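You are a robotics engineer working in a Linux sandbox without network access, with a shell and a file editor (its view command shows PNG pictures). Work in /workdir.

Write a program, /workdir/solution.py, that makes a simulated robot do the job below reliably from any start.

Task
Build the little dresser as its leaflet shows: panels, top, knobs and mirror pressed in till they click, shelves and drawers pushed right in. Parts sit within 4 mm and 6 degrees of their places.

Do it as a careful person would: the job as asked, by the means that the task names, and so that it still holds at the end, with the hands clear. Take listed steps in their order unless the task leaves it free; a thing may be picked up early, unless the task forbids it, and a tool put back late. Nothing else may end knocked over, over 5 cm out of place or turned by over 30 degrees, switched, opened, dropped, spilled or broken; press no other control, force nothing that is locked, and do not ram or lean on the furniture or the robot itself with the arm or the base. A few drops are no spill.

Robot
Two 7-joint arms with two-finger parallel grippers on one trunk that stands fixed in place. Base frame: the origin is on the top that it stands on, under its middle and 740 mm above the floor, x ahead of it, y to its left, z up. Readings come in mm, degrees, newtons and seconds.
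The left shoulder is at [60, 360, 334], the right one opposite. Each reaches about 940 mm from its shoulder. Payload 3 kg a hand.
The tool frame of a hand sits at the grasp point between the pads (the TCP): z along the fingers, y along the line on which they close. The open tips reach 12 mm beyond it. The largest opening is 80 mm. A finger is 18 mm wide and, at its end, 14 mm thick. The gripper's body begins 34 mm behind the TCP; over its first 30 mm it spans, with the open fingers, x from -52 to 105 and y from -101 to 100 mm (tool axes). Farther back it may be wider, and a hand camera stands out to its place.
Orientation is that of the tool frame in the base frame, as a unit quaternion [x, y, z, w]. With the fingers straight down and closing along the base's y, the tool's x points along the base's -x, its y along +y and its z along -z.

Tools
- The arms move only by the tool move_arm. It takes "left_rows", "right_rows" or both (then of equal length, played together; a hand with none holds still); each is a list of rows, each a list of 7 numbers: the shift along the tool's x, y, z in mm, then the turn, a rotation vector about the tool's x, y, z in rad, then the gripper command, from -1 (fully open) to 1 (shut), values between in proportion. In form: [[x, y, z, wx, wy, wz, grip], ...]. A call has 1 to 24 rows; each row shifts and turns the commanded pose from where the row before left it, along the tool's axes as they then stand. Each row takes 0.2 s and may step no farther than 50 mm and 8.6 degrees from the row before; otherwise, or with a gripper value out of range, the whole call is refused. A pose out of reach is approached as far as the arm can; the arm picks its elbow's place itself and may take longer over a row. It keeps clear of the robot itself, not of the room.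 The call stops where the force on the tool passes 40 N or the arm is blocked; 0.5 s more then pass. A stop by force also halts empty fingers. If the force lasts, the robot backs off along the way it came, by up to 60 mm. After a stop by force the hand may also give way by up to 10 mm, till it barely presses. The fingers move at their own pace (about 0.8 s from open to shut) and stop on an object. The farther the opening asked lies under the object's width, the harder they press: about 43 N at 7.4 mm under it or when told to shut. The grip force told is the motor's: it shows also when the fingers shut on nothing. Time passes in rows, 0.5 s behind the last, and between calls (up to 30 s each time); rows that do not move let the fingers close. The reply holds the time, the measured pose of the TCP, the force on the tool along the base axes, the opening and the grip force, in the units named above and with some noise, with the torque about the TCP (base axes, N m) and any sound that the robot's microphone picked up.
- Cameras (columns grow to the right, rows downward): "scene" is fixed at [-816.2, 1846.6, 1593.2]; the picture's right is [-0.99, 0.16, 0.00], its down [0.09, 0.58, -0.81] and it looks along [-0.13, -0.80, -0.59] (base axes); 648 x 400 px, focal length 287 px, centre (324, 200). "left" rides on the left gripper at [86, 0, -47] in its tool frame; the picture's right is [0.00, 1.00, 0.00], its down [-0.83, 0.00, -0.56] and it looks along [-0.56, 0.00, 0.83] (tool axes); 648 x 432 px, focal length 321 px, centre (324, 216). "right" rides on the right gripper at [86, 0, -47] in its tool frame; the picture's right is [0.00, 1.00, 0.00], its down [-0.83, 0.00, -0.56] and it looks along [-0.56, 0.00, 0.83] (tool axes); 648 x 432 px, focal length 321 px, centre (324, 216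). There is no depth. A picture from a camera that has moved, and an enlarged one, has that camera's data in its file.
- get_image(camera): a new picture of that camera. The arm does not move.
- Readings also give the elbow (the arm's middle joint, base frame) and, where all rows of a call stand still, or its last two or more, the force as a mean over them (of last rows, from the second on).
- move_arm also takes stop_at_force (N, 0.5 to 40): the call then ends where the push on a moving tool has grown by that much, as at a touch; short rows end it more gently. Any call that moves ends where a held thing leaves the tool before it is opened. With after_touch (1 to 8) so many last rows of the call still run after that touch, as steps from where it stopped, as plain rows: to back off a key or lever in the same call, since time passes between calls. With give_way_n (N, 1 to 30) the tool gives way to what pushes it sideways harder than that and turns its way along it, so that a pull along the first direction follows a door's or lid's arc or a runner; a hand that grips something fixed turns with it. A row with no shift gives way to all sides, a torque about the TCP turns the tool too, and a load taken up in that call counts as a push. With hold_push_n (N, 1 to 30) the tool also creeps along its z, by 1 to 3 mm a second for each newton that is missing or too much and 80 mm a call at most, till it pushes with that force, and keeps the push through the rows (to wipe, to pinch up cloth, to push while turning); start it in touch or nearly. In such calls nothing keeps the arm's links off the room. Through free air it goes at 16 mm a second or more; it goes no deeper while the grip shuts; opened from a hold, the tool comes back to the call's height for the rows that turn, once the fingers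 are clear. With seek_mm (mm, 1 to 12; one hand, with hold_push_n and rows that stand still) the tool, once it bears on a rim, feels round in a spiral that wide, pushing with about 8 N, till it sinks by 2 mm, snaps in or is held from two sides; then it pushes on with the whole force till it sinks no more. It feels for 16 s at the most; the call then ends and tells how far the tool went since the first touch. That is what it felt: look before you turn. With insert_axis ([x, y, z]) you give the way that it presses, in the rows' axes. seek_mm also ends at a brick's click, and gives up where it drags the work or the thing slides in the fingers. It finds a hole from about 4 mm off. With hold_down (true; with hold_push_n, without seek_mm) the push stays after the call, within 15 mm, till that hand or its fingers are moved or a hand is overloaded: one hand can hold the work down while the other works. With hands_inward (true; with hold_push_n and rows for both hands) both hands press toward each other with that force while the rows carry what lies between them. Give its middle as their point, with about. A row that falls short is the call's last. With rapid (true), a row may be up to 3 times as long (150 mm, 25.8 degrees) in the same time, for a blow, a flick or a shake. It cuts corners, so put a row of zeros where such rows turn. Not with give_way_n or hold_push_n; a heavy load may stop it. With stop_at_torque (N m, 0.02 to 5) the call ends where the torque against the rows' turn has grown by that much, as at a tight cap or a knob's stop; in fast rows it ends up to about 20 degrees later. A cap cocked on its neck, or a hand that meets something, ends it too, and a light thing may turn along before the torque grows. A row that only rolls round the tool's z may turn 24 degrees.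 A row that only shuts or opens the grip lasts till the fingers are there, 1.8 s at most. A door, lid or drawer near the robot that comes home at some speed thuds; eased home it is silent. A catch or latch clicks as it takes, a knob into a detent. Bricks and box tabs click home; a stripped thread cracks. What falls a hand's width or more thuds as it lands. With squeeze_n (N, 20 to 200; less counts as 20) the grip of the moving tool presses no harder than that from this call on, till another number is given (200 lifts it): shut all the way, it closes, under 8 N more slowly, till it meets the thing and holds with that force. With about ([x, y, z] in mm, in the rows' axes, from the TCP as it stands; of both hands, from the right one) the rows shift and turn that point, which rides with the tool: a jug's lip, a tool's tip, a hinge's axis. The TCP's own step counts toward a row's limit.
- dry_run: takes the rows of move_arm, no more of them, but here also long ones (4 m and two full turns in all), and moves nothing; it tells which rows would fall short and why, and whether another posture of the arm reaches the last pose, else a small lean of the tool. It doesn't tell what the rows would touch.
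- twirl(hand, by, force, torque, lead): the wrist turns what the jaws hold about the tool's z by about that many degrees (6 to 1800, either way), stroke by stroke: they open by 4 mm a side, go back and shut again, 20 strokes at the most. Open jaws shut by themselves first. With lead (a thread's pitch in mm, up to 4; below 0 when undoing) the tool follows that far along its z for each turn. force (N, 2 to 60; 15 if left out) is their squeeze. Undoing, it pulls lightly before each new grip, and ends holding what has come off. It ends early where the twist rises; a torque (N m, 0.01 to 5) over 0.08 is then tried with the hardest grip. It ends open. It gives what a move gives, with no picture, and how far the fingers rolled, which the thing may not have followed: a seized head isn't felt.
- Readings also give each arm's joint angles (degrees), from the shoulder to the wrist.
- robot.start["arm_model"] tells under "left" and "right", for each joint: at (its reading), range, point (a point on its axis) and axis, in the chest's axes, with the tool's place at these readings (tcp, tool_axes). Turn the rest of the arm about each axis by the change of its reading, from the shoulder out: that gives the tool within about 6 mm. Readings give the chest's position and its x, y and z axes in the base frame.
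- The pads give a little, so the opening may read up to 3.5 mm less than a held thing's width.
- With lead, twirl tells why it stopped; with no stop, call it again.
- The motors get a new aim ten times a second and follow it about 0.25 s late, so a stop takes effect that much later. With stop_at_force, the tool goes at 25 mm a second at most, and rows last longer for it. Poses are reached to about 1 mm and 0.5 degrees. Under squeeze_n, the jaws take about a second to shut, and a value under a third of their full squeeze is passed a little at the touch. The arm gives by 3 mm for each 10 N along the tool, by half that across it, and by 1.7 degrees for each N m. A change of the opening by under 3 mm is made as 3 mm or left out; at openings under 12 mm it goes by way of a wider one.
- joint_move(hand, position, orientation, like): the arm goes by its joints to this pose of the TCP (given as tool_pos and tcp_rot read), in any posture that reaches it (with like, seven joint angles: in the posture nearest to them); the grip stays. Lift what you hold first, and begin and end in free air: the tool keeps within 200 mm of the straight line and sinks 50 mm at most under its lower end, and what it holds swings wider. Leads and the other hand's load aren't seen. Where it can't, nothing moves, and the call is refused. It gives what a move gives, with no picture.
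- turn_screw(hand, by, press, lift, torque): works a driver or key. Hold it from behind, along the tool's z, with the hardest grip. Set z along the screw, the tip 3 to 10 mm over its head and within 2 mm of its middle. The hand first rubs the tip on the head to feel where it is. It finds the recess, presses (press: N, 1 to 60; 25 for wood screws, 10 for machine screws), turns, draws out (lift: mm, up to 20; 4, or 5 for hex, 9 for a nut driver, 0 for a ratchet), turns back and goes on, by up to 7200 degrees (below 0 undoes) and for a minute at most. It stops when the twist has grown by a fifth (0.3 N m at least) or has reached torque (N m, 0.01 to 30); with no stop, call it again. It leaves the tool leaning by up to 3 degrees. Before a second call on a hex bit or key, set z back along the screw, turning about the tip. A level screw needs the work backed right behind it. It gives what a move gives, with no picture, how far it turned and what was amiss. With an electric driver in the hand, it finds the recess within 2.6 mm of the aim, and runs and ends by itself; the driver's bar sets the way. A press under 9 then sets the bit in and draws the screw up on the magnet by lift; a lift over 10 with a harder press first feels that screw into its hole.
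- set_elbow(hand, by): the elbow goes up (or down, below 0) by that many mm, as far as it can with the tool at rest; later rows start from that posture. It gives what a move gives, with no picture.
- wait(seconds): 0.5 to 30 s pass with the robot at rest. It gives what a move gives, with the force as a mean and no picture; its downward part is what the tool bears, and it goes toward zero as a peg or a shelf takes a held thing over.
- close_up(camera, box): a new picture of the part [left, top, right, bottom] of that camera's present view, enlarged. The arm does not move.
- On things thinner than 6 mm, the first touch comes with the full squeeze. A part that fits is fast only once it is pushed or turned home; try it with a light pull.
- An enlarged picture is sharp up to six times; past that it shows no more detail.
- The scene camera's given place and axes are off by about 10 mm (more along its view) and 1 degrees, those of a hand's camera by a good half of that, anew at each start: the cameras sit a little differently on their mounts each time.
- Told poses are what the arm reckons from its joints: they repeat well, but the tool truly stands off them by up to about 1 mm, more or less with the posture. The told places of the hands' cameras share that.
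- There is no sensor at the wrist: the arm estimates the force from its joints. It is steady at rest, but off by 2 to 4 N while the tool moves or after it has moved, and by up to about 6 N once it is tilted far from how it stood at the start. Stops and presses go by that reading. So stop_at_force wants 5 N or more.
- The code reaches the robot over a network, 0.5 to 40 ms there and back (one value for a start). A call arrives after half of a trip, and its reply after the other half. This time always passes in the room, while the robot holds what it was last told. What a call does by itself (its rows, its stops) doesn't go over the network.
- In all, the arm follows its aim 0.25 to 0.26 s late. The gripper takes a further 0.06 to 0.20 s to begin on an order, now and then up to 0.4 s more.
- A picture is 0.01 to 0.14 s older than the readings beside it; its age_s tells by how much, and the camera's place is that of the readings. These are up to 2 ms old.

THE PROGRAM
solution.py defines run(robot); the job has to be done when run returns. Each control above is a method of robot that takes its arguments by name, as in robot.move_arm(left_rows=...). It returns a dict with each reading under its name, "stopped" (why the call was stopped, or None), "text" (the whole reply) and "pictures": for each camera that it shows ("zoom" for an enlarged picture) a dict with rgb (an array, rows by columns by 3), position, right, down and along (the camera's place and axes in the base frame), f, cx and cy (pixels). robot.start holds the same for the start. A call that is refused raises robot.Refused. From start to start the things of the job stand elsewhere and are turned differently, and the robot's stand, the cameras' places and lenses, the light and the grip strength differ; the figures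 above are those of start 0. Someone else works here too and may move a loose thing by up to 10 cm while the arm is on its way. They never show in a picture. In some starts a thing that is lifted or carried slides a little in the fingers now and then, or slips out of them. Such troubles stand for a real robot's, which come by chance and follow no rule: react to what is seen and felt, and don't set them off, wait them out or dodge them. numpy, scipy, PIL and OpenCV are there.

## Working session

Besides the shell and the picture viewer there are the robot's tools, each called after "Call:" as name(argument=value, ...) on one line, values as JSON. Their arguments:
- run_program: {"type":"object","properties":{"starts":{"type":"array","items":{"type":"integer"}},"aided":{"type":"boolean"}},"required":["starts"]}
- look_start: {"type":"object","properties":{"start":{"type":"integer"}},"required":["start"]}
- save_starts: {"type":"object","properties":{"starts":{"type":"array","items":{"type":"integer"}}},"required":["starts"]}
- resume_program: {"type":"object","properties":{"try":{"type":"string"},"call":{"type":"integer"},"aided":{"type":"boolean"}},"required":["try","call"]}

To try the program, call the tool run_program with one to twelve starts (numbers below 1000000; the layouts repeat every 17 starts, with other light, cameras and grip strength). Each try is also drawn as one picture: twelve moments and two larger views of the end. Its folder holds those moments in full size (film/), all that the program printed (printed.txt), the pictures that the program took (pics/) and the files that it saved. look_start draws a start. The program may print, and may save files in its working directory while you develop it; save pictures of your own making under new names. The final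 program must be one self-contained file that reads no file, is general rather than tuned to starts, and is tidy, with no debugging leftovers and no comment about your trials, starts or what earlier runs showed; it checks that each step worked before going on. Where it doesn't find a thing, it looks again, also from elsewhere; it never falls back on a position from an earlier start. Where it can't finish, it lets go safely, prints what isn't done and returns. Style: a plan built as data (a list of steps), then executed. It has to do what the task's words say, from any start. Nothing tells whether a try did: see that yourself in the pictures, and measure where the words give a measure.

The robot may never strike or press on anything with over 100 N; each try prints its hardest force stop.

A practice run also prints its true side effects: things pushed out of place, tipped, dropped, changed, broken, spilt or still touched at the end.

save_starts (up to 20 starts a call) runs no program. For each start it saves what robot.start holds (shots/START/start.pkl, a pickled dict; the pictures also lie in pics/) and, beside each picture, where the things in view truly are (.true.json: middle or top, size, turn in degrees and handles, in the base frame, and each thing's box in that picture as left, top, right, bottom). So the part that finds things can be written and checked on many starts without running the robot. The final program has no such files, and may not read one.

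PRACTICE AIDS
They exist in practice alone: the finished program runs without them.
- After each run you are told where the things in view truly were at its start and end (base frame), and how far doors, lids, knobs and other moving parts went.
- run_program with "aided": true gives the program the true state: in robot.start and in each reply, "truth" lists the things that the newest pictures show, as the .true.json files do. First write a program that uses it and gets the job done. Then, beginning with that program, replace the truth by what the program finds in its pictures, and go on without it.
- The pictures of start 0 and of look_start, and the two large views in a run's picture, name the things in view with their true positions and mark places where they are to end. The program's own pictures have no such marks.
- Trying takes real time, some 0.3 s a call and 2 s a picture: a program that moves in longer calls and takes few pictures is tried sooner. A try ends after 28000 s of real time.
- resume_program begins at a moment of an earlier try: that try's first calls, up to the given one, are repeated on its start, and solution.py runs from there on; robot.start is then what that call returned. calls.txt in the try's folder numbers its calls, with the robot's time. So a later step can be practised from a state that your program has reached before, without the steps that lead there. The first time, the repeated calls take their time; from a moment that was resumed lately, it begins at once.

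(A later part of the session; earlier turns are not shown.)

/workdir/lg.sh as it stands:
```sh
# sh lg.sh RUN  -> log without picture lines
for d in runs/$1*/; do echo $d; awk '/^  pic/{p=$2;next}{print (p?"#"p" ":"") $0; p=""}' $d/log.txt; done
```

Call:
run_program(starts=[8])

```text
start 8: the program ran to its end; ended at 278 s after 261 calls; force stops 7, the hardest at 51 N; side effects: dr top is still touched; picture: runs/030_start8/film.png
truly, at the start (base frame, mm): dresser plinth middle [373.0, 94.0, 9.0], turned 28.0 degrees; slide-in shelf middle [465.0, 300.0, 49.0], turned 15.0 degrees; slide-in shelf middle [476.0, 261.0, 49.0], turned 15.0 degrees; little drawer middle [436.0, -121.0, 19.0], turned 177.0 degrees; little drawer middle [229.0, -240.0, 19.0], turned -157.0 degrees; back panel middle [434.0, 419.0, 80.0], turned 15.0 degrees; side panel middle [444.0, 380.0, 80.0], turned -75.0 degrees; side panel middle [455.0, 340.0, 80.0], turned -75.0 degrees; dresser top middle [262.0, 284.0, 14.0], turned -21.0 degrees; drawer knob middle [475.0, -296.0, 8.0], turned 109.0 degrees; round mirror middle [486.0, 221.0, 57.0], turned 15.0 degrees; dresser leaflet middle [628.0, -66.0, 133.0], turned -89.0 degrees; panel block middle [460.0, 320.0, 10.0], turned -75.0 degrees; knob block middle [430.0, -230.0, 9.0], turned -90.0 degrees; dish divider middle [265.0, 495.0, 35.0], turned -180.0 degrees; dish divider middle [265.0, 535.0, 35.0], turned -180.0 degrees
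truly, at the end (base frame, mm): dresser plinth middle [385.0, 86.0, 38.0], turned 29.0 degrees; slide-in shelf middle [465.0, 300.0, 49.0], turned 15.0 degrees; slide-in shelf middle [476.0, 261.0, 49.0], turned 15.0 degrees; little drawer middle [264.0, -89.0, 19.0], turned 149.0 degrees; little drawer middle [436.0, -121.0, 19.0], turned 177.0 degrees; little drawer middle [229.0, -240.0, 19.0], turned -157.0 degrees; back panel middle [348.0, 153.0, 70.0], turned 29.0 degrees; side panel middle [419.0, 147.0, 97.0], turned -151.0 degrees; side panel middle [315.0, 91.0, 97.0], turned -152.0 degrees; dresser top middle [345.0, 159.0, 158.0], turned 29.0 degrees; drawer knob middle [382.0, -291.0, 8.0], turned -75.0 degrees; round mirror middle [486.0, 221.0, 57.0], turned 15.0 degrees; panel block middle [460.0, 320.0, 10.0], turned -75.0 degrees; dish divider middle [265.0, 495.0, 35.0], turned -180.0 degrees; dish divider middle [265.0, 535.0, 35.0], turned -180.0 degrees; brush cup middle [155.0, 507.0, 23.0], turned -90.0 degrees
lay it on its back: the right hand did not get where it should
lay it on its back: the right hand did not get where it should
lay it on its back: the right hand did not get where it should
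lay it on its back: the right hand did not get where it should
lay it on its back: the right hand did not get where it should
lay it on its back: the right hand did not get where it should
lay it on its back: the right hand did not get where it should
FAILED 6
```

```bash
cd /workdir && wc -l src/*.py && sh lg.sh 030 | tail -60
```

```text
  147 src/edge.py
  294 src/hand.py
   84 src/head.py
  597 src/job.py
  193 src/kin.py
  135 src/kit.py
   10 src/main.py
   99 src/see.py
  247 src/stock.py
 1806 total
#34 in hand side 0.73 [0.3 0.0 -0.0 0.2 0.3 -0.1]
measure plinth 0.69 [-0.5 -0.2 -0.4 0.1 -0.1 -0.0] [0.1 0.1 0.1]
entered True 3.35 [-0.9 -0.5 0.0]
  press 8.25 0.60 []
  press 7.85 4.40 []
  press 7.75 9.30 []
  press 7.65 11.40 []
  press 7.65 14.20 []
  press 6.75 18.00 ['heard: snap']
in 0.85 ['heard: snap']
done 2 True clock 165.90 cpu 2.31
== 3 press the right side in
carry side left 3.82 [0.0 0.0 116.0 0.0 180.0 0.0] False
#35 measure panel block 0.81 [-0.2 -0.0 -0.1 0.0 -0.0 0.0] [0.1 0.1 0.0]
in block 0.78 [-0.3 0.2 -0.1 0.1 0.2 0.0]
grip side left 4.70 [0.0 0.5 0.7 0.0 0.0 0.0]
#36 measure plinth 0.69 [0.8 -0.9 0.1 -0.1 0.1 0.2] [0.1 0.1 0.1]
#37 in hand side 0.67 [0.5 0.1 -0.5 0.0 -0.1 -0.0]
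#38 in hand side 0.69 [0.2 0.0 -0.2 -0.0 0.0 0.0]
measure plinth 0.67 [0.0 0.1 0.2 -0.1 0.0 0.0] [0.1 0.1 0.1]
entered True 3.00 [-0.1 0.0 0.0]
  press 7.70 0.50 []
  press 7.50 3.60 []
  press 7.50 5.80 []
  press 7.40 10.40 []
  press 7.40 12.90 []
  press 6.50 16.40 ['heard: snap']
in 0.59 ['heard: snap']
done 3 True clock 194.50 cpu 1.33
== 4 press the top on
carry top right 6.83 [0.0 24.0 28.0 -119.3 -119.3 -15.7] False
#39 measure top 0.89 [-1.1 0.8 0.5 -0.0 -0.0 -1.0] [0.1 0.1 0.1]
grip top right 46.00 [0.4 0.4 -0.1 0.2 0.0 0.2]
#40 measure plinth 0.70 [0.1 0.7 -0.0 0.0 -0.0 0.1] [0.1 0.1 0.1]
#41 in hand top 0.89 [-0.3 0.3 0.1 -0.0 -0.3 -0.1]
#42 in hand top 0.88 [0.0 0.0 -0.0 0.0 -0.1 0.0]
measure plinth 0.75 [0.2 -0.0 0.0 0.1 0.1 -0.3] [0.1 0.1 0.1]
entered True 1.90 [0.1 0.1 0.1]
  press 7.60 4.90 []
  press 7.50 6.90 []
  press 7.40 11.90 []
  press 7.20 14.00 []
  press 7.20 16.20 []
  press 7.10 20.00 []
  press 6.90 21.10 ['heard: snap']
in 0.33 ['heard: snap']
done 4 True clock 245.00 cpu 2.08
== 5 stand the dresser where there is room
done 5 True clock 245.00 cpu 2.28
== 6 lay it on its back
#43 measure plinth 0.86 [0.1 0.5 0.4 0.0 -0.1 0.1] [0.1 0.2 0.2]
grip plinth right 45.60 [-0.6 0.6 0.2 0.3 0.3 0.0]
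TROUBLE the right hand did not get where it should
TROUBLE the right hand did not get where it should
TROUBLE the right hand did not get where it should
TROUBLE the right hand did not get where it should
TROUBLE the right hand did not get where it should
TROUBLE the right hand did not get where it should
TROUBLE the right hand did not get where it should
done 6 False clock 278.40 cpu 1.10
```

```bash
cd /workdir && cat src/job.py
```

```text
# ---------------------------------------------------------------- how the parts are held

# T: the tool in the part's frame. short: how far from home the fingers have to let go of the part; None if it cannot be seated so.
Grip = namedtuple("Grip", "T width opening cost short")
# entry: how far the part goes into its seat. clear: the height over the seat from which it is brought in.
Kind = namedtuple("Kind", "grips entry clear turns clicks")
# seat: the pose in the dresser, for a place in it. check: what else has to hold there.
Spot = namedtuple("Spot", "T seat cost check", defaults=(None, 0.0, lambda: True))
Option = namedtuple("Option", "cost hand grip postures spot")


def pinches(at, closings, leans, width, opening, cost=0.0, short=None, rest=HERE):
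    """Grips from the +z of the frame rest, either way round. They close along its y turned by closings, and lean about that line."""
    return [Grip(inv(rest) @ shift(*at) @ turn("z", closing) @ turn("y", lean) @ DOWN @ turn("z", flip), width, opening, cost + abs(lean) / 15, short)
            for closing in closings for lean in leans for flip in (0, 180)]


def boss_grips():
    """The top is seated only with the camera behind it, from where that sees the dresser."""
    return [grip._replace(short=0 if grip.T[1, 0] > 0 else None) for grip in pinches((0, 24, 28), [90], LEANS, 46, 62)]


def top_grips():
    rims = [((x, y, 25), 0) for x in (0, -40, 40) for y in (-52.5, 52.5) if x or y < 0] + [((x, 0, 25), 90) for x in (-66.5, 66.5)]
    return boss_grips() + [grip for at, closing in rims for grip in pinches(at, [closing], [0], 3, 14, 4)]


def drawer_grips():
    """By the front, to seat a drawer that stands on its back; by a side wall, aslant, to stand it so; by any wall, to move it."""
    grips = [grip for x in (0, -25, 25) for grip in pinches((x, 18.5, 5), [0], [0], 37, 52, abs(x) / 10, 10.5)]
    for x in (-50, 50):
        for z, lean in ((-34, 45), (-44, 45), (-40, 38), (-32, 52)):
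            grips += pinches((x, 28, z), [90], [lean], 3, 18, abs(lean - 45) / 15 - lean / 15)
        for y in (0, -18, 25):
            grips += pinches((x, y, 27), [90], (0, -15, 15), 3, 16, 1 + abs(y) / 20, rest=LYING_DRAWER)
    for x, (y, width) in itertools.product((0, -25, 25), ((42.8, 3), (-42, 5))):
        grips += pinches((x, y, 28), [0], (0, -15, 15), width, 17, 1.5 + abs(x) / 20, rest=LYING_DRAWER)
    return grips


def knob_grips():
    """Along its axis or aslant, to seat a knob; from any side, to get a lying one out of a tight place."""
    grips = pinches((0, 0, 15), (0, 90, 45, 135), [0], 16, 28, short=0)
    for lean, z in ((45, 14.3), (52, 14), (60, 13.3)):
        grips += pinches((0, 8.2, z), [90], [lean], 16, 26, -2, 2)
    grips += pinches((0, 8.2, -1), [90], [135], 16, 26, -6)
    for closing, lean, aside in itertools.product(range(0, 180, 15), (0, -20, 20), (0, -5, 5)):
        square = closing % 90 == 0
        at = apply(turn("z", closing), (aside, 0, 14.5 + abs(lean) / 8))
        grips += pinches(at, [closing], [lean], 19, 27 if closing == 90 else 32, 1 + abs(aside) / 4 + (closing != 90) + 2 * (not square), rest=LYING_KNOB)
    return grips


LEANS = (0, -15, 15, -30, 30, -42, 42)
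PANEL_GRIPS = pinches((0, 0, 116), [0], LEANS, 5, 18, short=0)
TIP_GRIPS = [Grip(shift(0, 23, 169) @ turn("x", lean) @ DOWN @ turn("z", -90), 46, 58, 0, None) for lean in (48, 40)]
KINDS = {
    "back": Kind(PANEL_GRIPS, 9, 70, (0, 180), True),
    "side": Kind(PANEL_GRIPS, 9, 150, (0, 180), True),
    "top": Kind(top_grips(), 8, 95, (0,), True),
    "shelf": Kind([grip for x in (0, -30, 30) for grip in pinches((x, 0, 82), [0], LEANS, 4, 16, abs(x) / 15, 0)], 88, 150, (0, 180), False),
    "drawer": Kind(drawer_grips(), 84, 150, (0,), False),
    "knob": Kind(knob_grips(), 8, 70, range(0, 360, 30), True),
    "mirror": Kind([grip for x, z in ((0, 72), (-16, 67), (16, 67)) for grip in pinches((x, 0, z), [0], LEANS + (-55, 55), 6, 18, abs(x) / 4, 0)],
                   12, 80, (0, 180), True),
    "knob block": Kind([grip for y in (0, -25, 25, -50, 50) for grip in pinches((0, y, 17), [90], LEANS[:3], 40, 50, abs(y) / 25)], 0, 0, (), False)}


def tipped(angle):
    """The dresser tipped backward: its boss stays over one spot, and the lower edge of its back slides on the table."""
    T = turn("x", -angle) @ shift(y=-54)
    return shift(y=24 - apply(T, (0, 24, 168))[1]) @ T


def tipping(start, end):
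    """The dresser's poses while it is tipped from one angle to another, as a function of the first."""
    return lambda T: [shift(z=2.0 * (a != end)) @ T @ inv(tipped(start)) @ tipped(a) for a in np.linspace(start, end, 10)[1:]]


def lifting(height):
    return lambda T: [shift(z=height) @ T]


class Planner(Scout):
    """Chooses hands, grips and places."""

    def __init__(self, robot):
        super().__init__(robot)
        self.grips, self.failures, self.homes, self.latest, self.origin = {}, [], {}, None, None

    @contextmanager
    def supposing(self, part, T, parent=None):
        was = part.local, part.parent
        part.put(T, parent)
        try:
            yield
        finally:
            part.local, part.parent = was

    def load(self, part, grip):
        return [(shape, inv(grip.T) @ T) for shape, T in self.room.riders(part)]

    def lift(self, part):
        return lifting(70 if part.root is part else 155)

    def pick_way(self, part, grip, motion):
        """Tool poses: for the last look, at the grip, and on with the part."""
        return [part.T @ grip.T @ shift(z=-90)] + [T @ grip.T for T in [part.T] + motion(part.T)]

    def lead(self, part, spot, height):
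        """The part's pose at a height over its spot. A side keeps off the back panel till it is nearly down."""
        T = spot.T if spot.seat is None else self.dresser.T @ spot.seat
        return shift(*(-6 * (part.name == "side" and height > 12) * self.dresser.T[:3, 1])) @ shift(z=height) @ T

    def place_way(self, part, grip, spot):
        """Tool poses: over the spot, where the fingers let go, and away."""
        heights = (70, 0) if spot.seat is None else (KINDS[part.name].clear, grip.short)
        way = [self.lead(part, spot, height) @ grip.T for height in heights]
        return way + [way[-1] @ shift(z=-70)]

    def pickup(self, hand, part, grip, motion, lets_go=False):
        """The option of taking a part with this hand and grip, if there is one."""
        way = self.pick_way(part, grip, motion)
        way += [way[-1] @ shift(z=-70)] * lets_go
        if min(T[2, 3] + 20 for T in way) < 0 or way[0][2, 2] > -0.2:
            return None
        spare = hand.fits(way[:2], grip.opening, [part.root])
        spare = spare > 0 and min(spare, hand.fits(way[1:], grip.opening, [part.root], skip=[part]))
        postures = spare > 0 and hand.postures(way, self.load(part, grip), [part] * lets_go)
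        return Option(grip.cost + postures[0][0] + 1 / (spare + 1), hand, grip, postures, None) if postures else None

    def placing(self, pick, part, spot):
        """The option pick, continued to a spot, if that can be done."""
        way, load = self.place_way(part, pick.grip, spot), self.load(part, pick.grip)
        if way[0][2, 2] > -0.2:
            return None
        near = [] if spot.seat is None else [self.dresser]
        spare = pick.hand.fits(way[:2], pick.grip.opening, near, load, [part])
        spare = spare > 0 and min(spare, pick.hand.fits(way[1:], pick.grip.opening, near, skip=[part]))
        postures = spare > 0 and pick.hand.postures(way, load, [part])
        return pick._replace(cost=pick.cost + postures[0][0] + spot.cost + 1 / (spare + 1), spot=spot) if postures else None

    def grips_of(self, part):
        """The grips on a part, the cheapest first. The dresser is taken by its top or, without that, by its back."""
        if part is not self.dresser:
            return sorted(KINDS[part.name].grips, key=lambda grip: grip.cost + 3 * self.failures.count((part, id(grip))))
        fitted = {thing.name: thing.local for thing in self.room.things if thing.parent is part and thing.fitted}
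        name, grips = ("top", boss_grips()) if "top" in fitted else ("back", PANEL_GRIPS)
        return [grip._replace(T=fitted[name] @ grip.T, short=None) for grip in grips if name in fitted]

    def picks(self, part, grips):
        """The ways of taking a part, or the one in which it is held."""
        if part.parent in self.hands:
            return [Option(0, part.parent, self.grips[part.parent]._replace(T=inv(part.local)), None, None)]
        return filter(None, (self.pickup(hand, part, grip, self.lift(part)) for grip in grips for hand in self.hands))

    def transfer(self, part, spots, enough=99):
        """The best option of getting a part to one of the spots in one grip; the search ends with enough spots that will do."""
        found, picks = [], None
        for spot in spots:
            if picks is None:
                ending = spot.T if spot.seat is None else self.dresser.T @ spot.seat
                grips = [grip for grip in self.grips_of(part) if (ending @ grip.T)[2, 2] < -0.2 and (spot.seat is None or grip.short is not None)]
                picks = self.picks(part, grips)
            picks, these = itertools.tee(picks)
            options, tried = [], 0
            for tried, pick in enumerate(itertools.islice(these, 12), 1):
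                if pick.grip.cost + spot.cost + 3.5 > min((option.cost for option in found + options), default=np.inf):
                    break
                if spot.seat is None or pick.grip.short is not None:
                    options += filter(None, [self.placing(pick, part, spot)])
            if options and spot.check():
                found.append(min(options, key=lambda option: option.cost))
            if len(found) >= enough or not tried:
                break
        return min(found, key=lambda option: option.cost, default=None)

    def seats(self, name, seat):
        return [Spot(None, seat @ turn("z", a)) for a in KINDS[name].turns]

    def free_spots(self, part, rest, outline, rating, check):
        """Spots where a part may be set down as rest has it, with bare table under the points outline; the best rated first."""
        x, y, yaw = np.mgrid[40:620:20, -560:960:20, 0:360:15].reshape(3, -1)
        ground, spare = self.room.ground([part, *self.hands]), np.full(len(x), 45.0)
        c, s = np.cos(np.radians(yaw)), np.sin(np.radians(yaw))
        for u, v in outline:
            spare = np.minimum(spare, ground(np.c_[x + c * u - s * v, y + s * u + c * v, 0 * c]))
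            x, y, yaw, c, s, spare = (values[spare > 7] for values in (x, y, yaw, c, s, spare))
        places = np.tile(HERE, (len(x), 1, 1))
        places[:, :2] = np.transpose([[c, -s, 0 * c, x], [s, c, 0 * c, y]], (2, 0, 1))
        costs = rating(places @ rest) + 25 / spare if len(x) else spare
        for _ in range(60):
            if not np.isfinite(costs).any():
                return
            k = costs.argmin()
            yield Spot(places[k] @ rest, None, costs[k], lambda T=places[k] @ rest: self.holds_with(part, T, check))
            costs[(np.hypot(x - x[k], y - y[k]) < 45) & (np.abs((yaw - yaw[k] + 180) % 360 - 180) < 25)] += 3
            costs[k] = np.inf

    def holds_with(self, part, T, check):
        with self.supposing(part, T):
            return bool(check())

    def stages(self, part, rest, check):
        """Spots where a part can be set down to be gripped anew."""
        def rating(places):
            places = places[:, :2, 3]
            handy = np.min([((np.linalg.norm(places - hand.arm.points[0, :2], axis=1) - 520) / 130) ** 2 for hand in self.hands], 0)
            return handy + np.linalg.norm(places - part.T[:2, 3], axis=1) / 300 + np.linalg.norm(places - self.dresser.T[:2, 3], axis=1) / 400
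        outline = apply(rest, self.room.whole(part).skin(25))[:, :2]
        return self.free_spots(part, rest, np.unique(outline.round(-1), axis=0), rating, check)

    def push_option(self, part):
        """The best way to set the closed fingertips on a part."""
        head = {"drawer": (0, 18.5, 0), "top": (0, 0, 12)}.get(part.name, (0, 0, part.shape.boxes[:, 1, 2].max()))
        grips = pinches(np.add(head, (0, 0, 14)), (0, 90), [0], 0, 0)
        options = list(filter(None, (self.pickup(hand, part, grip, lambda T: []) for hand in self.hands for grip in grips)))
        if not options:
            raise Cramped(f"no hand gets at the {part.name}")
        return min(options, key=lambda option: option.cost)

    def tip_option(self, start, end):
        options = [self.pickup(hand, self.dresser, grip, tipping(start, end), True) for hand in self.hands for grip in TIP_GRIPS]
        return min(filter(None, options), key=lambda option: option.cost, default=None)

    def sites(self):
        """Spots where the dresser can be laid on its back, with all its seats in reach."""
        def rating(places):
            way = [tipped(a) @ TIP_GRIPS[0].T for a in range(0, 91, 15)]
            way = [way[0] @ shift(z=-90), *way, way[-1] @ shift(z=-90)]
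            middles = (places @ tipped(90) @ shift(z=80))[:, :2, 3]
            handy = np.min([((np.linalg.norm(middles - hand.arm.points[0, :2], axis=1) - 480) / 130) ** 2 for hand in self.hands], 0)
            return handy + np.min([hand.screen(places, way, 58, [self.dresser]) for hand in self.hands], 0)
        outline = list(itertools.product(np.linspace(-68, 68, 6), np.linspace(-146, 54, 10)))
        return self.free_spots(self.dresser, HERE, outline, rating, self.workable)

    def workable(self):
        """Whether the dresser can be laid down where it stands, and be filled there."""
        arc = [self.dresser.T @ tipped(a) for a in (0, 30, 60, 90)]
        if self.room.gap(placed(arc, skin_balls(self.room.riders(self.dresser), 20)), self.room.bodies([self.dresser]), lift=50).min() < 6:
            return False
        if not self.tip_option(0, 90):
            return False
        with self.supposing(self.dresser, arc[-1]):
            near = [part for part in self.loose("shelf") + self.loose("drawer") if apart(part.T, arc[-1] @ shift(z=80)) < 300]
            return all(any(self.picks(part, self.grips_of(part))) for part in near) \
                and all(self.reachable(step.part, step.seat) for step in PLAN if step.part in ("shelf", "drawer", "knob"))

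    def loose(self, name):
        return [part for part in self.all(name) if not part.fitted]

    def reachable(self, name, seat):
        """Whether some hand can put a part of this kind into a seat, even one that it had to take lying down."""
        part = self.loose(name)[0]
        if name == "shelf":
            return self.transfer(part, self.seats(name, seat), 1)
        picks = [Option(0, hand, grip, None, None) for grip in KINDS[name].grips if grip.short for hand in self.hands]
        return any(self.placing(pick, part, spot) for pick in picks for spot in self.seats(name, seat))

    def next_move(self, part, seat):
< truncated lines 263-295 >
...ooks at a part once more and grips it, in a posture from which it can be moved as motion says."""
        hand, grip = option.hand, option.grip
        self.failures.append((part, id(grip)))
        hand.enter(self.pick_way(part, grip, motion), option.postures)
        hand.open(grip.opening)
        view = hand.look(self.room.corners(part), 20)
        self.measure(part.root, [view])
        T = part.T
        if part.root is not part:
            fit = Fit(part.shape, T, [view], (0.7, 0.4, 0.3, 0.4, 0.3, 0.3), self.around(part))
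            log("in block", fit.score, fit.offset * fit.spread)
            if fit.score < 0.35:
                raise Missing(part)
            T = fit.T
        hand.glide(T @ grip.T @ shift(z=-28))
        hand.settle(T @ grip.T @ shift(z=-28))
        hand.glide(hand.aim @ shift(z=28), step=5, stop_at_force=10)
        hand.open(0)
        log("grip", part.name, hand.name, hand.width, untwist(inv(T @ grip.T) @ hand.T))
        if not abs(hand.width - grip.width) < 5.5 or hand.width < 1.2:
            self.let_go(hand, grip.opening)
            raise Trouble(f"the {part.name} is not between the fingers")
        off = untwist(inv(T @ grip.T) @ hand.T) * (1, 0, 1, 0, 1, 0)
        part.local, part.parent, self.grips[hand] = inv(grip.T @ twist(off)), hand, grip
        self.origin = T[:2, 3]
        self.failures.pop()

    def check_hold(self, hand):
        part = hand.held
        if hand.width < max(1.2, self.grips[hand].width - 8):
            log("LOST", part.name, hand.width, self.sounds[-2:])
            part.put(part.T)
            raise Missing(part, self.origin, (self.origin + part.T[:2, 3]) / 2)

    def regard(self, hand, part, views):
        """Corrects how a part lies in the fingers."""
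        self.check_hold(hand)
        for doubt in (1.5, 7):
            fit = Fit(self.room.whole(part), part.T, views, (doubt, 0.3, doubt, 0.4, doubt, 0.4), self.around(part), inv(part.local))
            log("in hand", part.name, fit.score, fit.offset * fit.spread)
            if fit.score > 0.45:
                return part.put(fit.T, hand)

    def let_go(self, hand, opening):
        hand.aim = hand.T
        hand.open(opening)
        hand.glide(hand.aim @ shift(z=-25), step=10)
        hand.glide(hand.aim @ shift(z=-45))

    def set_down(self, hand, part, spot):
        self.regard(hand, part, [hand.look(self.room.corners(part))])
        hand.glide(shift(z=15) @ spot.T @ inv(part.local))
        hand.settle(shift(z=15) @ spot.T @ inv(part.local), part.local)
        hand.move(shift(z=-15.5) @ hand.aim, step=3, stop_at_force=10)
        self.check_hold(hand)
        log("set down", untwist(inv(spot.T) @ part.T))
        if part.T[2, 3] - spot.T[2, 3] > 3:
            raise Trouble(f"the {part.name} does not come down on the table")
        part.put(shift(*(part.T - spot.T)[:2, 3]) @ spot.T)
        self.let_go(hand, self.grips[hand].opening)
        view = hand.look(self.room.corners(part), 20)
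        if part.name == "knob":
            fit = self.knob_at(self.room.corners(part).mean(0), view, self.around(part))
            log("knob now", fit.score, untwist(inv(part.T) @ fit.T))
            part.put(fit.T if fit.score > 0.42 else part.T)
        self.measure(part, [view])

    # -- fitting

    def press(self, hand, most, deepest):
        """Down in small steps till it clicks, bears with most newtons, or the TCP is at deepest. Tells whether it clicked."""
        heard = len(self.sounds)
        while hand.read("ft_force")[2] - self.tare < most and hand.T[2, 3] > deepest and hand.T[2, 3] - hand.aim[2, 3] < 16:
            hand.move(shift(z=-1.5) @ hand.aim)
            log("  press", hand.T[2, 3] - deepest, hand.read("ft_force")[2] - self.tare, self.sounds[heard:])
            if self.clicked(heard):
                break
        hand.move(hand.T)
        return self.clicked(heard)

    def clicked(self, since):
        return any("snap" in sound for sound in self.sounds[since:])

    def insert(self, hand, part, spot):
        """Lines a part up with its seat by sight, feels it in, and presses it home or as far as the fingers can go."""
        kind, grip, dresser = KINDS[part.name], self.grips[hand], self.dresser
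        tool = lambda height: self.lead(part, spot, height) @ inv(part.local)
        height = lambda: (part.T - self.lead(part, spot, 0))[2, 3]
        far = hand.look(self.room.corners(dresser))
        self.measure(dresser, [far])
        self.regard(hand, part, [hand.look(self.room.corners(part), 20)])
        for attempt in range(4):
            hand.glide(tool(kind.entry + 22))
            near = hand.look(np.vstack([self.room.corners(part), apply(self.lead(part, spot, 0), part.shape.boxes.reshape(-1, 3))]), 25)
            self.regard(hand, part, [near])
            self.measure(dresser, [near] if attempt else [far, near], 1.5)
            hand.glide(tool(max(kind.entry + 3.1, 12.1 * (part.name == "side"))), step=10)
            hand.glide(tool(kind.entry + 2.5), step=3)
            hand.settle(tool(kind.entry + 2.5), part.local @ shift(z=-min(kind.entry, 12) * (part.name != "shelf") - 77 * (part.name == "drawer")))
            self.tare, heard = hand.read("ft_force")[2], len(self.sounds)
            descend = lambda to, step, force: hand.move(shift(z=to - height()) @ hand.aim, step=step, stop_at_force=force)
            free = descend(max(kind.entry - 6, grip.short), 2, 8)
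            log("entered", free, height(), hand.read("ft_force"))
            if height() > kind.entry - 3 and attempt:
                hand.move(hand.aim, hand.aim, hold_push_n=10, seek_mm=4, insert_axis=(-hand.aim[2, :3]).tolist())
                hand.aim = hand.T
                log("seek", height(), self.reading["stopped"])
            if height() < kind.entry - 3:
                break
            hand.glide(shift(z=10) @ hand.aim, step=5)
        else:
            raise Trouble(f"the {part.name} does not find its seat")
        for force in (8, 16):
            if height() > grip.short + 4 and descend(grip.short + 3, 5, force):
                break
        if grip.short:
            descend(grip.short, 2, 10)
        elif not self.clicked(heard):
            self.press(hand, 36 if kind.clicks else 9, hand.T[2, 3] - height() - 6)
        log("in", height(), self.sounds[heard:])
        if height() > grip.short + 4:
            hand.glide(tool(kind.entry + 22), step=8)
            raise Trouble(f"the {part.name} jams")
        part.put(self.lead(part, spot, 0), dresser)
        part.fitted = not grip.short and (self.clicked(heard) or not kind.clicks)
        self.let_go(hand, grip.opening)

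    def push_home(self, part):
        """Presses a part that is in its seat with the closed fingertips."""
        kind, option = KINDS[part.name], self.push_option(part)
        hand = option.hand
        hand.open(0)
        hand.enter(self.pick_way(part, option.grip, lambda T: []), option.postures)
        self.measure(self.dresser, [hand.look(self.room.corners(self.dresser))])
        home = part.T @ option.grip.T @ shift(z=2)
        hand.glide(shift(z=20) @ home)
        self.tare, heard = hand.read("ft_force")[2], len(self.sounds)
        hand.move(home, step=3, stop_at_force=8)
        if not self.clicked(heard):
            self.press(hand, 36 if kind.clicks else 6, home[2, 3] - 5)
        above = (hand.T - home)[2, 3]
        log("pushed", above, self.sounds[heard:])
        part.fitted = abs(above) < 2 and (self.clicked(heard) or not kind.clicks)
        hand.glide(shift(z=70) @ hand.aim)
        if not part.fitted:
            raise Trouble(f"the {part.name} is not home")

    def carry(self, option, part):
        hand, self.latest = option.hand, part
        log("carry", part.name, hand.name, option.cost, untwist(option.grip.T), option.spot.seat is None and untwist(option.spot.T))
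        if hand.held is not part:
            lift = self.lift(part)
            self.grasp(option, part, lift)
            hand.glide(*lift(hand.aim))
            self.check_hold(hand)
        for _ in range(3):
            way = self.place_way(part, option.grip._replace(T=inv(part.local)), option.spot)
            postures = hand.postures(way, self.room.riders(hand))
            if postures:
                break
        hand.enter(way, postures)
        self.check_hold(hand)
        if option.spot.seat is None:
            self.set_down(hand, part, option.spot)
        else:
            self.insert(hand, part, option.spot)

    # -- the steps

    def fit(self, name, seat):
        """Gets a loose part of this kind into its seat; if need be by way of places on the table, or after moving the dresser."""
        for _ in range(7):
            if any(part.fitted and apart(part.local, seat) < 1 for part in self.all(name)):
                return
            parts = sorted(self.loose(name), key=lambda part: (part.parent not in (self.dresser, *self.hands), part is not self.latest, self.hardship(part)))
            if parts[0].parent is self.dresser:
                self.push_home(parts[0])
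                continue
            moves = itertools.chain(((self.next_move(part, seat), part) for part in parts), self.clearings(parts[0], seat))
            option, part = next((move for move in moves if move[0]), (None, None))
            if not option:
                break
            if part.name == "knob block":
                self.homes.setdefault(part, part.T)
            self.carry(option, part)
        raise Cramped(f"no grip gets the {name} to its place")

    def hardship(self, part):
        """How hard a part is to take."""
        return min((pick.cost for pick in itertools.islice(self.picks(part, self.grips_of(part)), 2)), default=np.inf)

    def make_room(self):
        if self.dresser.parent or not self.workable():
            option = self.transfer(self.dresser, self.sites(), 2)
            if not option:
                raise Cramped("there is no room to lay the dresser down")
            self.carry(option, self.dresser)

    def tidy(self):
        """Puts back what was moved out of the way."""
        for thing in list(self.homes):
            option = self.transfer(thing, [Spot(self.homes[thing])])
            if option:
                self.carry(option, thing)
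            del self.homes[thing]

    def tip(self, end):
        """Tips the dresser to an angle, also from half way."""
        dresser = self.dresser
        start = np.degrees(np.arctan2(-dresser.T[2, 1], dresser.T[2, 2]))
        if not dresser.parent:
            if abs(start - end) < 10:
                return
            option = self.tip_option(start, end)
            if not option:
                raise Cramped("no hand can tip the dresser")
            self.grasp(option, dresser, tipping(start, end))
        hand = dresser.parent
        hand.glide(*[T @ inv(dresser.local) for T in tipping(start, end)(dresser.T)], step=8, angle=5)
        self.check_hold(hand)
        dresser.put(level(dresser.T @ inv(tipped(end))) @ tipped(end))
        log("tipped", hand.read("ft_force"))
        self.let_go(hand, self.grips[hand].opening)
        self.measure(dresser, [self.overlook(self.room.corners(dresser).mean(0)[:2], 480).look(self.room.corners(dresser), 30)])

    def stand_clear(self):
        for hand in self.hands:
            hand.park()

    # -- when something goes wrong

    def back_off(self):
        """Takes the hands away from whatever they are close to."""
        for hand in self.hands:
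            hand.aim = hand.T
            if hand.held:
                self.check_hold(hand)
            if hand.held is not self.dresser and hand.fits([hand.T] * 2, hand.opening, load=self.room.riders(hand), margin=25) < 0:
                hand.move(shift(z=70) @ hand.T if hand.held else hand.T @ shift(z=-70), step=15, stop_at_force=20)

    def attempt(self, step):
        """Does a step, and after a setback finds out how things stand and tries again. Tells whether it is done."""
        self.room.assume(True)
        lost = None
        for trial in range(7):
            try:
                if trial:
                    self.back_off()
                if lost:
                    self.find_again(lost.thing, *lost.places)
                    lost = None
                step.action(self)
                return True
            except (Trouble, self.robot.Refused) as trouble:
                print(f"{step.words}: {trouble}")
                log("TROUBLE", trouble)
                lost = trouble if isinstance(trouble, Missing) else lost
                if isinstance(trouble, Cramped):
                    if not self.room.tall:
                        break
                    self.room.assume(False)
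        return False

    def give_up(self):
        """Lowers whatever the hands hold till it rests, lets go and stands clear."""
        for hand in self.hands:
            part, hand.aim = hand.held, hand.T
            if part:
                with suppress(Trouble, self.robot.Refused):
                    rest = shift(*-part.T[:2, 3], -self.room.corners(part)[:, 2].min()) @ part.T
                    option = self.transfer(part, self.stages(part, rest, lambda: True), 1)
                    if option:
                        hand.enter(self.place_way(part, option.grip, option.spot))
                hand.move(shift(z=-self.room.corners(part)[:, 2].min() - 2) @ hand.aim, step=10, stop_at_force=8)
                part.put(part.T)
                with suppress(Trouble):
                    self.let_go(hand, self.grips[hand].opening)
        with suppress(Trouble, self.robot.Refused):
            self.back_off()
            self.stand_clear()


Step = namedtuple("Step", "words action part seat", defaults=(None, None))
FLOORS = (18, 60.7, 102.7)


def fitting(words, part, seat):
    return Step(words, lambda builder: builder.fit(part, seat), part, seat)


PLAN = [Step("find the kit", Builder.survey),
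        fitting("press the back panel in", "back", shift(0, 44, 18)),
        *[fitting(f"press the {which} side in", "side", shift(x, -3, 18) @ turn("z", 90)) for which, x in (("left", -59), ("right", 59))],
        fitting("press the top on", "top", shift(z=140)),
        Step("stand the dresser where there is room", Builder.make_room),
        Step("lay it on its back", lambda builder: builder.tip(90)),
        *[fitting(f"slide shelf {k + 1} in", "shelf", shift(0, 41, z) @ turn("x", 90)) for k, z in enumerate((58.9, 100.9))],
        *[fitting(f"push drawer {k + 1} in", "drawer", shift(0, -52, z + 0.5) @ turn("x", 90)) for k, z in enumerate(FLOORS)],
        *[fitting(f"press knob {k + 1} in", "knob", shift(0, -52, z + 18.8) @ turn("x", 90)) for k, z in enumerate(FLOORS)],
        Step("put back what was in the way", Builder.tidy),
        Step("stand the dresser up", lambda builder: builder.tip(0)),
        fitting("press the mirror in", "mirror", shift(0, 24, 168)),
        Step("stand clear", Builder.stand_clear)]
```

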